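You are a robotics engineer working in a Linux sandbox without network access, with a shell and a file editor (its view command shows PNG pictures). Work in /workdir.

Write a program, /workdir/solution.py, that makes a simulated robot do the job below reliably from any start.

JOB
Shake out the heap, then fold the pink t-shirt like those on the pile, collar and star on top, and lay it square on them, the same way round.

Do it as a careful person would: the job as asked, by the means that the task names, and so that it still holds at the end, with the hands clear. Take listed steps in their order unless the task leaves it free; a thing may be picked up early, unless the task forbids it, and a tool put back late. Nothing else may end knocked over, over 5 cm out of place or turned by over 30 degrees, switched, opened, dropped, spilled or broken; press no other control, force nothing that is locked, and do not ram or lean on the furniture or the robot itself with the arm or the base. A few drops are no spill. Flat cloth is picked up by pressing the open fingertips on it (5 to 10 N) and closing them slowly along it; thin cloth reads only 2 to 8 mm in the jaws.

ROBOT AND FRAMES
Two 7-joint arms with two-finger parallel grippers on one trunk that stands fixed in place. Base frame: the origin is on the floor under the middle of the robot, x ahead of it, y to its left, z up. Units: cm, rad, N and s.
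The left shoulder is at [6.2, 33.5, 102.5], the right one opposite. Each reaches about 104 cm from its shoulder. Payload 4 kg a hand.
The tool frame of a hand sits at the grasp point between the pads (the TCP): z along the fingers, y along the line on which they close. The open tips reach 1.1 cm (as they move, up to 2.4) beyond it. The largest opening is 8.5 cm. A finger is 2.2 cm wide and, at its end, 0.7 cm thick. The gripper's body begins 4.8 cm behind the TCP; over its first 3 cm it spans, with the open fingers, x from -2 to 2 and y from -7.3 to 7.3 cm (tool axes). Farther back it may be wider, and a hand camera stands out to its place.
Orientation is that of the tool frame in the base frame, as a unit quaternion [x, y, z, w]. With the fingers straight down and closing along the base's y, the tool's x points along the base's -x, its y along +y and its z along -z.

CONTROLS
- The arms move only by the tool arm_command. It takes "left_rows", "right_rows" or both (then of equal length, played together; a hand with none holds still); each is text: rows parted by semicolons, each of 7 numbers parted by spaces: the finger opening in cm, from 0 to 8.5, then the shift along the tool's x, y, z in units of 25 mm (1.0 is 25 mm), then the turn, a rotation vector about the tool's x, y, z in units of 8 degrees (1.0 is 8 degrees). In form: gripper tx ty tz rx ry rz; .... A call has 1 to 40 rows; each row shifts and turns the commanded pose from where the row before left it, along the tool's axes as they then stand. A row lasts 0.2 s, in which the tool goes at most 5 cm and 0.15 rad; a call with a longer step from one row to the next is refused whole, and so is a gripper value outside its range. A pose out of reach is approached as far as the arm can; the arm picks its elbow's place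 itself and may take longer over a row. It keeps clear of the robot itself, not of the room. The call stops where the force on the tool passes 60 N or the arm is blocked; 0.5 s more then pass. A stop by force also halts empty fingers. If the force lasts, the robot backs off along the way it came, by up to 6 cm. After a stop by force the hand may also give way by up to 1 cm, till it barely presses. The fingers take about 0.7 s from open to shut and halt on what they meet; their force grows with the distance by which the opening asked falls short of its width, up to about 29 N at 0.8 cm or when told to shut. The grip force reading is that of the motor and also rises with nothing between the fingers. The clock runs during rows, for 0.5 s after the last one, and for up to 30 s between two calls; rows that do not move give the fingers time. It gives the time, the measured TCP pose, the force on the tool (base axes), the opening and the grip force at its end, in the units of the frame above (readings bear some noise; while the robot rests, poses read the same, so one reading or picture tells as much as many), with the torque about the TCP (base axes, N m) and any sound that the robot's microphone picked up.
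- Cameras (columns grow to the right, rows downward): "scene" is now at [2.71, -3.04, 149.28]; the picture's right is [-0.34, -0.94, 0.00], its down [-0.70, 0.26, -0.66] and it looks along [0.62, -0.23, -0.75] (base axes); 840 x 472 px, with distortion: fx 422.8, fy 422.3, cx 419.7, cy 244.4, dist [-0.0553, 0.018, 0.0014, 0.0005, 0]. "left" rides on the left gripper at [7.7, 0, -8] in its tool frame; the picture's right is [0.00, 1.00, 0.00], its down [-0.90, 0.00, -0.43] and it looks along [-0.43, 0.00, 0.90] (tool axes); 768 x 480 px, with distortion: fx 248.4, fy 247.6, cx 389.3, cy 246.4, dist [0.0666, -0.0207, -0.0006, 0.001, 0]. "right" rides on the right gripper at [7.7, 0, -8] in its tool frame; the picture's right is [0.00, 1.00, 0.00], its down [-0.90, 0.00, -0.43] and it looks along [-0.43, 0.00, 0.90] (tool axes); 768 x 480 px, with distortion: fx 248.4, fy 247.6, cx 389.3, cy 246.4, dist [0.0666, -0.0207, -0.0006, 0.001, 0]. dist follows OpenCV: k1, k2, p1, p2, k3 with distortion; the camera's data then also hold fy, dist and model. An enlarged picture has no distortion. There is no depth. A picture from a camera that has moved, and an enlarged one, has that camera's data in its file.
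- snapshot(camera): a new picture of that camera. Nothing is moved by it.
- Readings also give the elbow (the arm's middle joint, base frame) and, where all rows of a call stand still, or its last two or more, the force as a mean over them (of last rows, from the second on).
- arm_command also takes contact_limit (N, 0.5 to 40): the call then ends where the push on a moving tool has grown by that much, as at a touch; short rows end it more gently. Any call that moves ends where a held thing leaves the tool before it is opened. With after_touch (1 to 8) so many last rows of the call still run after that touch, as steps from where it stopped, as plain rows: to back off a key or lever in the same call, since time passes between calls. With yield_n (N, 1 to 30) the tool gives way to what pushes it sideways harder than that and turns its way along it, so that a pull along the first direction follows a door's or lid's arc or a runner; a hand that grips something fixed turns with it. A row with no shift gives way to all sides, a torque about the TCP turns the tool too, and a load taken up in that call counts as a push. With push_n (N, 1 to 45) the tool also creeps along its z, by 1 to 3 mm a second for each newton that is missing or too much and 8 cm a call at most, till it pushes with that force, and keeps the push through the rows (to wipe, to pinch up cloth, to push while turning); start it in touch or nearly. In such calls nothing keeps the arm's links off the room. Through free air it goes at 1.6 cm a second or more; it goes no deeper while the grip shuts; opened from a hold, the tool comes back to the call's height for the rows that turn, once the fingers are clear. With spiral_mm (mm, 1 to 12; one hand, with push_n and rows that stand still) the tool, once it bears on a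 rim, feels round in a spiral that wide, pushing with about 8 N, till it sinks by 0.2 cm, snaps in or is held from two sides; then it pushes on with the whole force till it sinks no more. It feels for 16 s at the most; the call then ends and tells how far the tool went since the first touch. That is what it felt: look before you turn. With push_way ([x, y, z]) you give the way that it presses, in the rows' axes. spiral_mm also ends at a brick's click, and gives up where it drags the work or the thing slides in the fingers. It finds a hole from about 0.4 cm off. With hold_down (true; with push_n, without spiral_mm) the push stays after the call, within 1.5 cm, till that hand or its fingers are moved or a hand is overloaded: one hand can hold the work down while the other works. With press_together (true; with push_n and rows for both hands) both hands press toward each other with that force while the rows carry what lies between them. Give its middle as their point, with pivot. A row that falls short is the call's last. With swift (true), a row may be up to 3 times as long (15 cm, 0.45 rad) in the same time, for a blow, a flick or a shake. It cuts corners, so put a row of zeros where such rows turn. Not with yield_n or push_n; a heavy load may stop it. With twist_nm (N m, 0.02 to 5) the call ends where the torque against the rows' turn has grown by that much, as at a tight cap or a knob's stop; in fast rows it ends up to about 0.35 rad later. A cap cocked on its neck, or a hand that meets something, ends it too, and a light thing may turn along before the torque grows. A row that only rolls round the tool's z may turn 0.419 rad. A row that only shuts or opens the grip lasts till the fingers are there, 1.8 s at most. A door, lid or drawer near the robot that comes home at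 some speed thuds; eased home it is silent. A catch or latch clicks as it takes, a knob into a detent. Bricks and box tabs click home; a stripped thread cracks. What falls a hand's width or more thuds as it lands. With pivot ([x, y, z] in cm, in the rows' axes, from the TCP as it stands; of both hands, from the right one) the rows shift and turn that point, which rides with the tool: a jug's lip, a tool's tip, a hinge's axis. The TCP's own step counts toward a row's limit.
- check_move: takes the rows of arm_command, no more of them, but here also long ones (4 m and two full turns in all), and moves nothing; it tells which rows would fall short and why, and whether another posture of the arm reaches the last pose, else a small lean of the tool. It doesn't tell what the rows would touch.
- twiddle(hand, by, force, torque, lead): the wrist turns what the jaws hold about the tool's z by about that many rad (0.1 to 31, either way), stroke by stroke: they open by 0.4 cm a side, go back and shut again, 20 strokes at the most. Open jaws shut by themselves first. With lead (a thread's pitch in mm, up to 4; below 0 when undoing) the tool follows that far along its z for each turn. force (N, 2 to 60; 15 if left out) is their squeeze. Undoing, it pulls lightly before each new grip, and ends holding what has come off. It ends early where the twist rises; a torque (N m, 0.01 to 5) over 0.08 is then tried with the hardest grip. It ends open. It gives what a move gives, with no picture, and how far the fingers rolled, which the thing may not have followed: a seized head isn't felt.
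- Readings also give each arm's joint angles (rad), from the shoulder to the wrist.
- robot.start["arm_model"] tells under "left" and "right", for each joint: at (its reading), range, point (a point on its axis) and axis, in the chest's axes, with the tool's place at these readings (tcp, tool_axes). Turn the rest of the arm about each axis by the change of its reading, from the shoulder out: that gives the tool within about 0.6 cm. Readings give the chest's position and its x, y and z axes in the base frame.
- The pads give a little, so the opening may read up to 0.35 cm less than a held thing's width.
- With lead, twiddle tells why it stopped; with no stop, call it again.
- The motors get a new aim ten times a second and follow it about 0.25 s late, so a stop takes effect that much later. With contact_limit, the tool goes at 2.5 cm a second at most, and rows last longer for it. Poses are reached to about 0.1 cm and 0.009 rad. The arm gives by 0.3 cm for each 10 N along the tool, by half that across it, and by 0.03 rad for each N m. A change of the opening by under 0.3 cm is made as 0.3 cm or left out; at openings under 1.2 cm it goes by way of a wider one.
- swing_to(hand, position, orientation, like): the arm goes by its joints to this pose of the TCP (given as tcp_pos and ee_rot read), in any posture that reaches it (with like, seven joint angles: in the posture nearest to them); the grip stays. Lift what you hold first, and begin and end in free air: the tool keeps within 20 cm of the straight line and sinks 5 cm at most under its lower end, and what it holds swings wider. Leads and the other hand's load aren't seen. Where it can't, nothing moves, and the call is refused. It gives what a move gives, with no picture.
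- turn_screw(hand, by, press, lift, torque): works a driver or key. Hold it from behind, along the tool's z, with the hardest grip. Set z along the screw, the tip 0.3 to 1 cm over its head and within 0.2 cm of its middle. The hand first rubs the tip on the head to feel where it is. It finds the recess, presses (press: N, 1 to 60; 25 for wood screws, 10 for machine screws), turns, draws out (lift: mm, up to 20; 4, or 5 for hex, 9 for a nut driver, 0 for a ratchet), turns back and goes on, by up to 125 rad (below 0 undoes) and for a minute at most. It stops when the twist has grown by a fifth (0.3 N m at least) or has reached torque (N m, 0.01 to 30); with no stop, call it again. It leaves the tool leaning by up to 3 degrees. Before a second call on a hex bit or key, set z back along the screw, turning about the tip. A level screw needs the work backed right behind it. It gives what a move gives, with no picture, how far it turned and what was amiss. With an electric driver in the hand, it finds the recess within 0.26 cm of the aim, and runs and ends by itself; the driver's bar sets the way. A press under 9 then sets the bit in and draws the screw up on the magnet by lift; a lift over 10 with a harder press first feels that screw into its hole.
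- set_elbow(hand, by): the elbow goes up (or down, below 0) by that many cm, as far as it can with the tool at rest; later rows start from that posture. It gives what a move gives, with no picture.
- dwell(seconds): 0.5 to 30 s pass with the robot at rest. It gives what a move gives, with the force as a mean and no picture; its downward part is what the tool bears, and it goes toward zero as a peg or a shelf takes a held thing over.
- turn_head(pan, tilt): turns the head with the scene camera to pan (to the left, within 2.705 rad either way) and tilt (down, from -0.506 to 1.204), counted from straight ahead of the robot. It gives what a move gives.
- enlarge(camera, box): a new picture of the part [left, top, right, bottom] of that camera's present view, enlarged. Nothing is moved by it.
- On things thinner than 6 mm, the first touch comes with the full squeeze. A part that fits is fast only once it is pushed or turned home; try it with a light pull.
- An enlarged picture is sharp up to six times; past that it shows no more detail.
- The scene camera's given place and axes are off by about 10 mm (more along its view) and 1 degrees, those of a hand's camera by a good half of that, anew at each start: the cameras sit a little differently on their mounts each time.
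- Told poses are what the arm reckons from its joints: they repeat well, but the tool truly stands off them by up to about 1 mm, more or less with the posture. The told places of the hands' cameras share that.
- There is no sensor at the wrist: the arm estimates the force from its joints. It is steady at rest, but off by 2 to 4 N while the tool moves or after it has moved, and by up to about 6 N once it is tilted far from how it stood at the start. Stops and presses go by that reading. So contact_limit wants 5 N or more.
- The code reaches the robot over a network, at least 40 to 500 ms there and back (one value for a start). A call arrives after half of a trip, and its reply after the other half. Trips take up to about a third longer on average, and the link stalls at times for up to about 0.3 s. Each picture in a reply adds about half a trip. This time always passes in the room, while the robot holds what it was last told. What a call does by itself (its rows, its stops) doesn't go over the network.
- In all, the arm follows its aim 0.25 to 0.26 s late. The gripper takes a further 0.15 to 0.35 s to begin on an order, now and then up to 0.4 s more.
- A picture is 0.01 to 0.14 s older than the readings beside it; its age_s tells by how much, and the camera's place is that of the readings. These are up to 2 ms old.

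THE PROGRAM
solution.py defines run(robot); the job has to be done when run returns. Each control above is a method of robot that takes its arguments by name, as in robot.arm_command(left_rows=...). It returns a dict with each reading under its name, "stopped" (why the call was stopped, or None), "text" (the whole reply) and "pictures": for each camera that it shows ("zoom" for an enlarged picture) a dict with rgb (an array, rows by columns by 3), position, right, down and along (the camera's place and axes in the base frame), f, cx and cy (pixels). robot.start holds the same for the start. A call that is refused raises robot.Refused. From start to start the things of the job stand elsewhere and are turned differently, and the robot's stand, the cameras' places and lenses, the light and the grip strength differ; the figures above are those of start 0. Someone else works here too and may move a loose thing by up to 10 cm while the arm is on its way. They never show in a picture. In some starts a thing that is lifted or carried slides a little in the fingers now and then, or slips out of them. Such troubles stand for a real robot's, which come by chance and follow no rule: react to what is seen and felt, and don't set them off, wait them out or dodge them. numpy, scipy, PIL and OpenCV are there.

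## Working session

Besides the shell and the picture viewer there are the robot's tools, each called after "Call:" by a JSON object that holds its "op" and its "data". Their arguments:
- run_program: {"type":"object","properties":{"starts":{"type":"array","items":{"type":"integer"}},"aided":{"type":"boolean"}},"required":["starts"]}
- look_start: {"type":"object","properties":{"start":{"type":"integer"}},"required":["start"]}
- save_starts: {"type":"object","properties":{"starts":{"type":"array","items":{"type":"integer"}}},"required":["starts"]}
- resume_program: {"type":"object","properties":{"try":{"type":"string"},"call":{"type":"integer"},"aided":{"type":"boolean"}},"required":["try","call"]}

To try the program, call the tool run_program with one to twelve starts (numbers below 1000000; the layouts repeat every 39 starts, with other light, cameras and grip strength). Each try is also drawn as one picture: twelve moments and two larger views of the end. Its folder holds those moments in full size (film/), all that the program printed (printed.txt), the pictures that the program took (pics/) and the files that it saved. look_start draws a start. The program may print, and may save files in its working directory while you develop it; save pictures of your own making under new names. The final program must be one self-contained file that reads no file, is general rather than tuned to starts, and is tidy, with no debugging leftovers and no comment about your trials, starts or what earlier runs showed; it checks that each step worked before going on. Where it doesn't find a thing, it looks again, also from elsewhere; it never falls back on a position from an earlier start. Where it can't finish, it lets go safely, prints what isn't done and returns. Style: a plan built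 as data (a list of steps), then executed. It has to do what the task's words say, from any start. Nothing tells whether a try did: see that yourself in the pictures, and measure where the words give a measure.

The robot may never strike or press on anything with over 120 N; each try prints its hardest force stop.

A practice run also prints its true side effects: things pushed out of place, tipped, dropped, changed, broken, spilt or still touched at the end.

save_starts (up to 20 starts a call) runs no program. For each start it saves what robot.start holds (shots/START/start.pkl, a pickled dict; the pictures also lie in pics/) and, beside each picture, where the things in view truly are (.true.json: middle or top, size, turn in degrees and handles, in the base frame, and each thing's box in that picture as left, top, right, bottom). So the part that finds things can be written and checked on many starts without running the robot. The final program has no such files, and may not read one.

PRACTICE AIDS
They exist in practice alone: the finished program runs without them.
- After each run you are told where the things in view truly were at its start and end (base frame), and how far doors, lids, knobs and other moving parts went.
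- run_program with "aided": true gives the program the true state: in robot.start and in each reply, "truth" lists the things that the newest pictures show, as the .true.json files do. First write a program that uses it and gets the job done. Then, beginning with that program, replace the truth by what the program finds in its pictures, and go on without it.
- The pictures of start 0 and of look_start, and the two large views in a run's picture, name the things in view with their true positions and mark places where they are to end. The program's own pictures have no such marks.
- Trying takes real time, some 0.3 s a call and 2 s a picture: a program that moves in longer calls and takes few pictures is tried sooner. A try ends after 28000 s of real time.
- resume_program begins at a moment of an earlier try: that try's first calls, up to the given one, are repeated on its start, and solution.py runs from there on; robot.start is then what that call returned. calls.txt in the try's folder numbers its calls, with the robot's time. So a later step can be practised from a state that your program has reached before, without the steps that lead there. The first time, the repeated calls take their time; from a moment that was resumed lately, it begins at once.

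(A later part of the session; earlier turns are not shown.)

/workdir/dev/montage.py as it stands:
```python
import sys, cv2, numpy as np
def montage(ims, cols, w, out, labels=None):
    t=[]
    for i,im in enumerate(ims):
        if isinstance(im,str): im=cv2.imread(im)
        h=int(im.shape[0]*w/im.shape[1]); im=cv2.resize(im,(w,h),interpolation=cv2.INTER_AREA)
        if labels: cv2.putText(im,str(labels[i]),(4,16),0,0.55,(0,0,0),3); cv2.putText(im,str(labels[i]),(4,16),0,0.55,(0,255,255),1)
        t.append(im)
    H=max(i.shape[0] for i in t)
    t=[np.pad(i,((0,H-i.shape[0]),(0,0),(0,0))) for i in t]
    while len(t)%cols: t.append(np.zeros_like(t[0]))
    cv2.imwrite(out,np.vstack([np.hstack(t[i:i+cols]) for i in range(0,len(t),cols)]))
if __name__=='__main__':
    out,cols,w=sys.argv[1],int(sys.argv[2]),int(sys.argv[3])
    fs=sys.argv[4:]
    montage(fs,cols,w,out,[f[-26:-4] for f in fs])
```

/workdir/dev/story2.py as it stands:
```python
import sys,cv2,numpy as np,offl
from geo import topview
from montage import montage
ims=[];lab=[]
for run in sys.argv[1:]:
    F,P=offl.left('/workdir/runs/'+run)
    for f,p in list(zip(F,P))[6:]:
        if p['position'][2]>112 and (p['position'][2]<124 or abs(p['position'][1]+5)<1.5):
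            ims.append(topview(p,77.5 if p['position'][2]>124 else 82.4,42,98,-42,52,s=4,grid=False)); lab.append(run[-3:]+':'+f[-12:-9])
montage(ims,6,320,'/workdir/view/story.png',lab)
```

View /workdir/view/true.png

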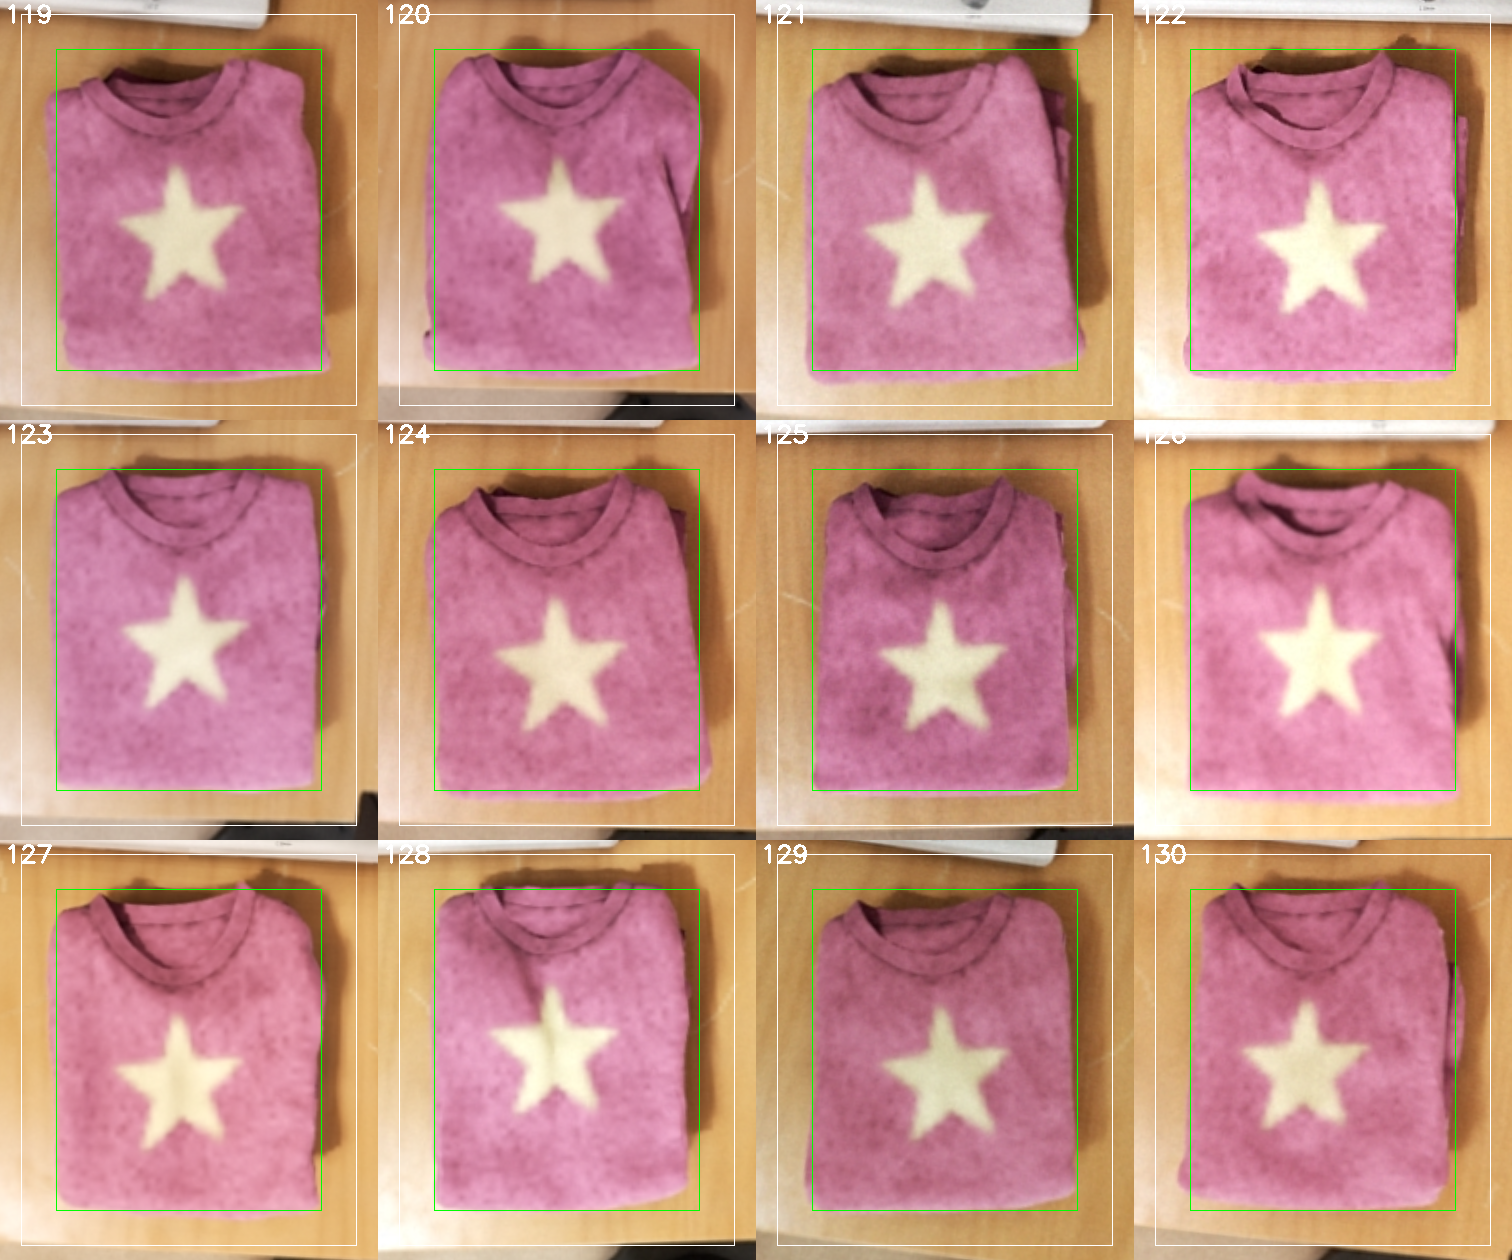

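View /workdir/view/fin.png

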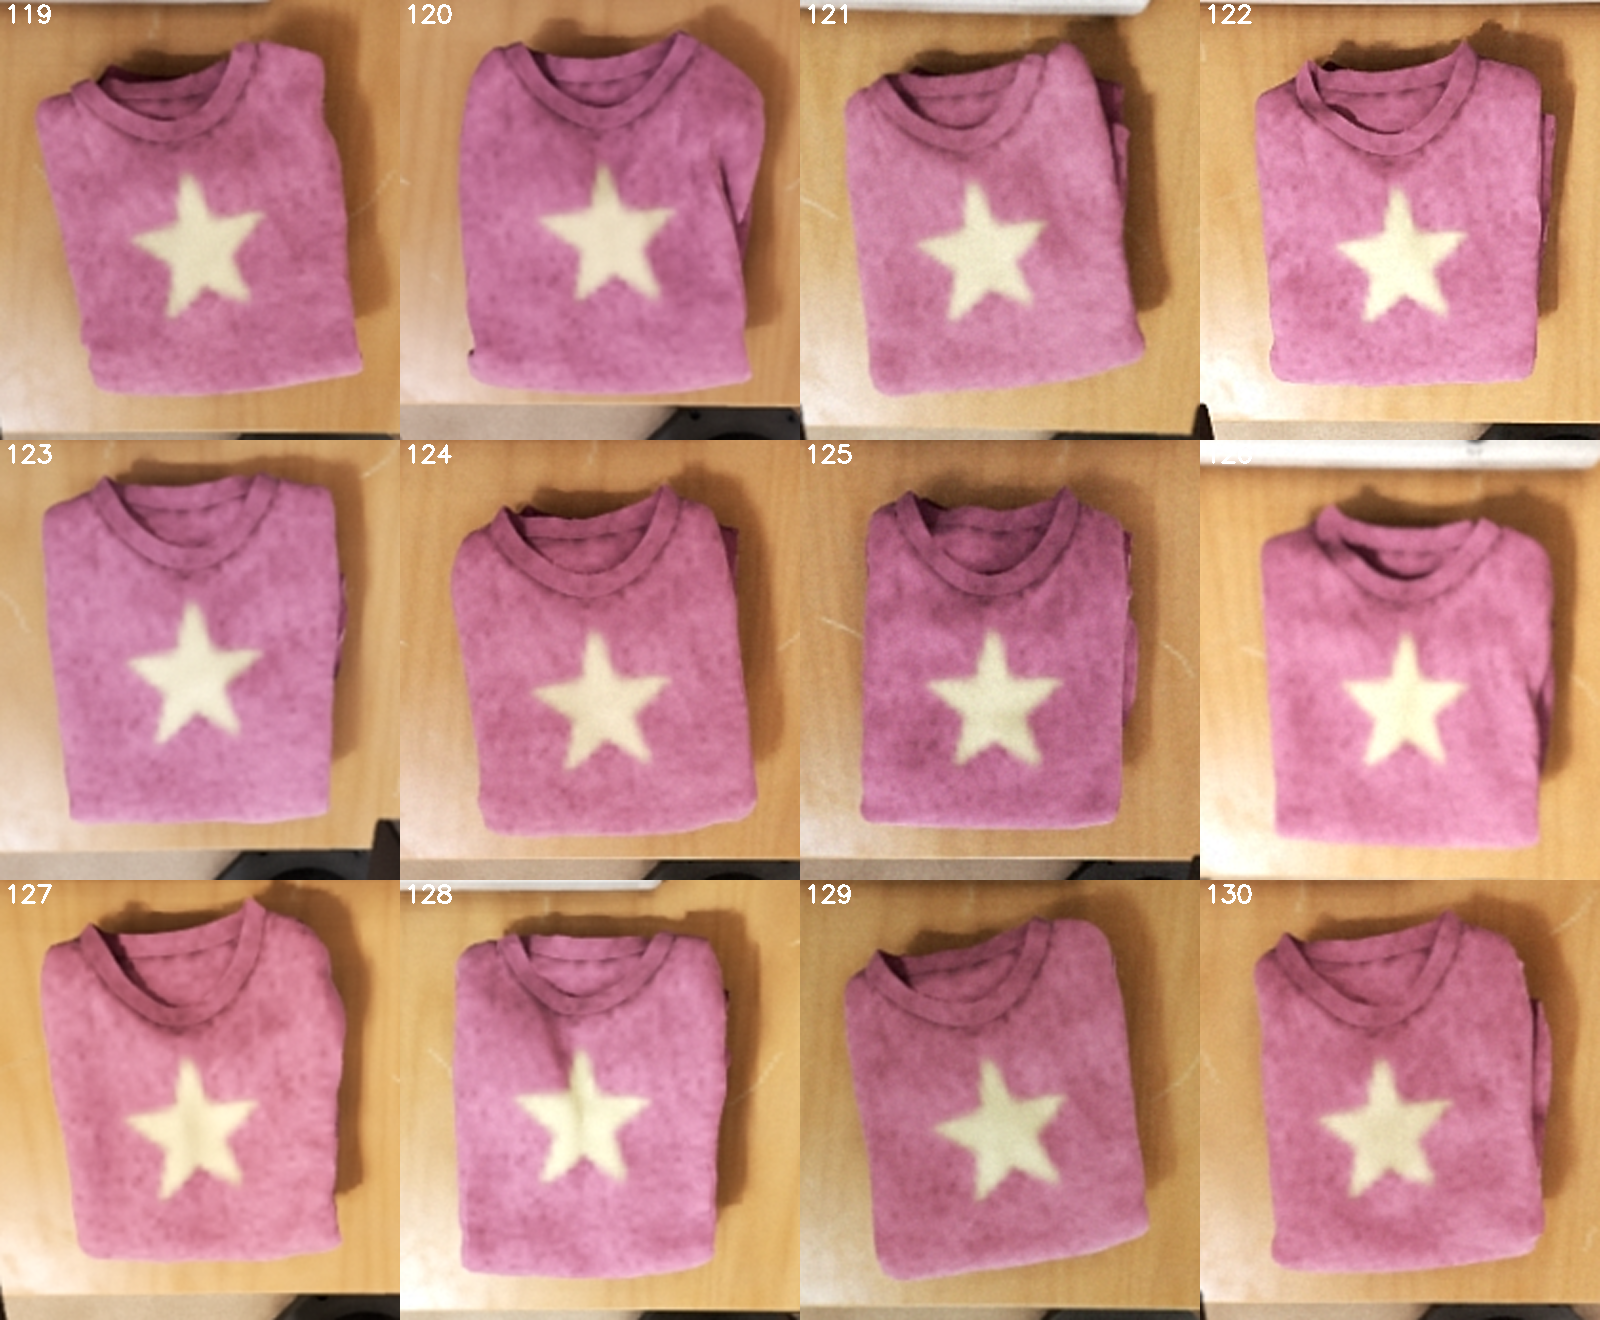

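View /workdir/runs/027_start128/film.png

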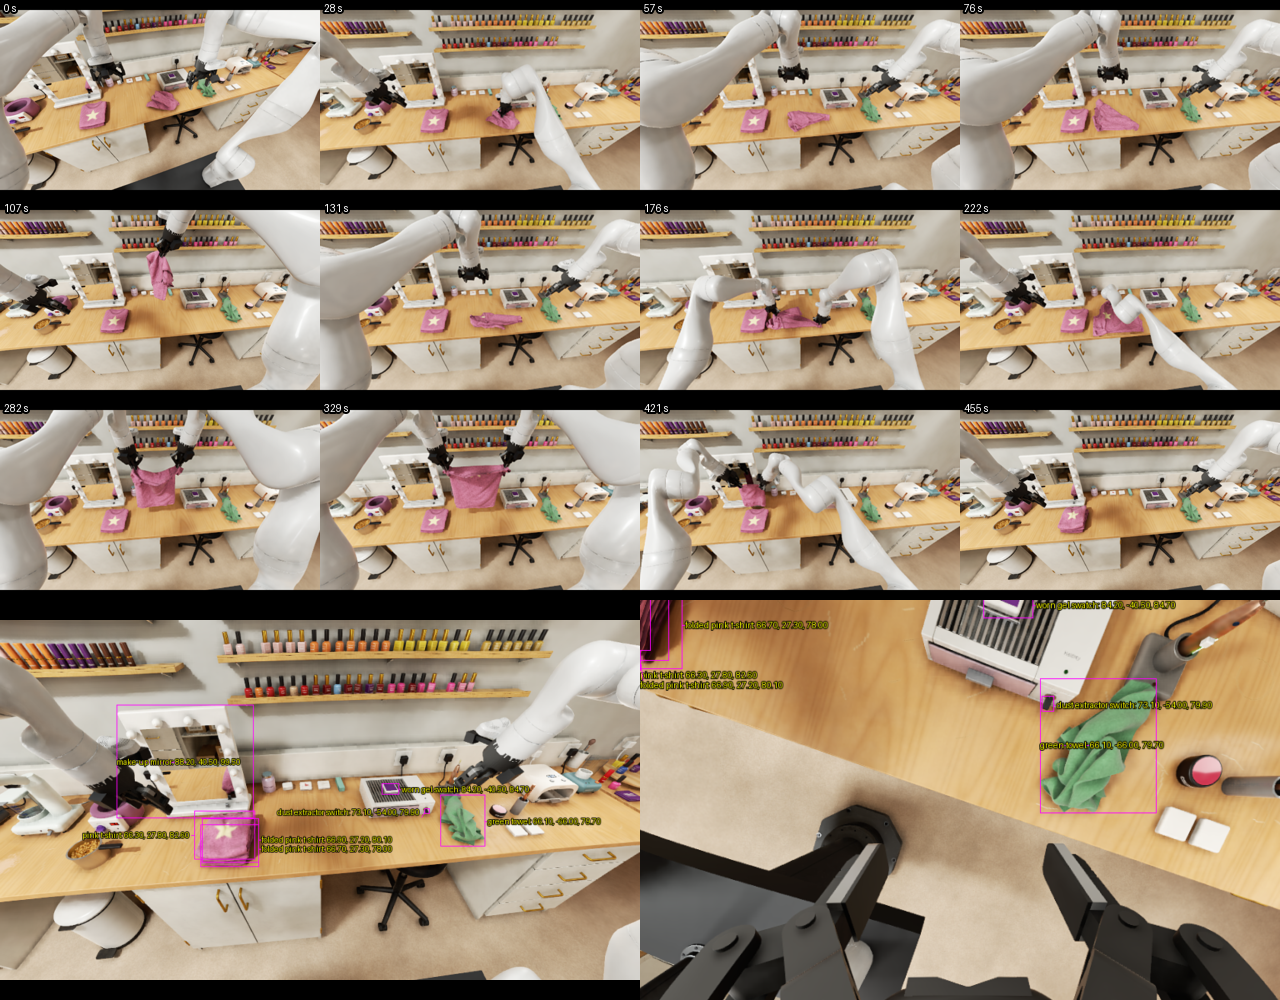

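```bash
cd /workdir; md5sum solution.py src_027/final.py; ls runs/027_start128 | head; sed -n '17,166p' runs/027_start128/calls.txt | awk '{printf "%s:%s:%s  ", $1,$2,substr($4,1,4); for(i=5;i<=NF;i++) printf "%s ",$i} END{print ""}' | fold -w 220; cd dev; timeout 200 python story2.py ../runs/027_start128 || timeout 200 python story2.py 027_start128
```

```text
0d79edad24ad1012c4fd28c8aea5ac89  solution.py
0d79edad24ad1012c4fd28c8aea5ac89  src_027/final.py
calls.txt
film
film.png
pics
printed.txt
solution.py
17:24.2:arm_  18:24.3:snap  19:28.3:arm_  20:32.8:arm_  21:32.9:snap  22:39.6:arm_  23:39.7:snap  24:45.5:arm_  25:51.0:arm_  26:51.1:snap  27:57.5:arm_  28:57.5:snap  29:61.1:arm_  30:64.0:arm_  31:66.7:arm_  32:69.2:ar
m_  33:69.3:snap  34:76.3:arm_  35:76.4:snap  36:82.7:arm_  37:85.8:arm_  38:88.0:arm_  39:90.5:arm_  40:90.5:snap  41:97.0:arm_  42:97.0:snap  43:102.7:arm_  44:107.2:arm_  45:107.3:snap  46:113.5:arm_  47:113.6:snap  4
8:119.1:arm_  49:124.1:arm_  50:124.2:snap  51:130.8:arm_  52:130.9:snap  53:134.6:arm_  54:137.3:arm_  55:141.9:arm_  56:144.4:arm_  57:144.5:snap  58:151.0:arm_  59:151.1:snap  60:155.6:arm_  61:158.6:arm_  62:161.3:ar
m_  63:163.9:arm_  64:164.0:snap  65:171.5:arm_  66:171.6:snap  67:175.8:arm_  68:177.9:arm_  69:182.3:arm_  70:184.7:arm_  71:184.8:snap  72:190.8:arm_  73:190.9:snap  74:195.7:arm_  75:197.9:arm_  76:202.0:arm_  77:204
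.9:arm_  78:205.0:snap  79:211.5:arm_  80:211.6:snap  81:222.2:arm_  82:227.1:arm_  83:227.2:snap  84:234.5:arm_  85:234.6:snap  86:238.2:arm_  87:240.9:arm_  88:245.8:arm_  89:248.2:arm_  90:248.3:snap  91:255.1:arm_  9
2:255.1:snap  93:260.7:arm_  94:263.9:arm_  95:265.5:arm_  96:267.7:arm_  97:267.7:snap  98:275.1:arm_  99:275.2:snap  100:279.8:arm_  101:282.0:arm_  102:284.3:arm_  103:287.1:arm_  104:287.2:snap  105:294.2:arm_  106:2
94.3:snap  107:304.3:arm_  108:306.6:arm_  109:308.6:arm_  110:310.8:arm_  111:310.9:snap  112:319.1:arm_  113:319.1:snap  114:323.7:arm_  115:325.9:arm_  116:328.8:arm_  117:331.5:arm_  118:331.6:snap  119:338.0:arm_  1
20:338.1:snap  121:342.5:arm_  122:348.7:arm_  123:348.8:snap  124:352.6:arm_  125:357.7:arm_  126:357.8:snap  127:361.8:arm_  128:363.6:arm_  129:363.7:snap  130:364.7:arm_  131:364.8:snap  132:365.6:arm_  133:365.7:sna
p  134:369.9:arm_  135:369.9:snap  136:373.3:arm_  137:376.7:arm_  138:376.8:snap  139:380.6:arm_  140:382.4:arm_  141:382.5:snap  142:385.9:arm_  143:385.9:snap  144:390.3:arm_  145:392.5:arm_  146:395.8:arm_  147:405.6
:arm_  148:407.6:arm_  149:407.7:snap  150:409.2:arm_  151:409.3:snap  152:410.5:arm_  153:410.6:snap  154:415.9:arm_  155:421.1:arm_  156:429.7:arm_  157:429.8:snap  158:431.2:arm_  159:431.2:snap  160:441.0:arm_  161:4
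50.2:arm_  162:451.6:arm_  163:451.7:snap  164:453.1:arm_  165:453.2:snap  166:454.8:arm_  
```

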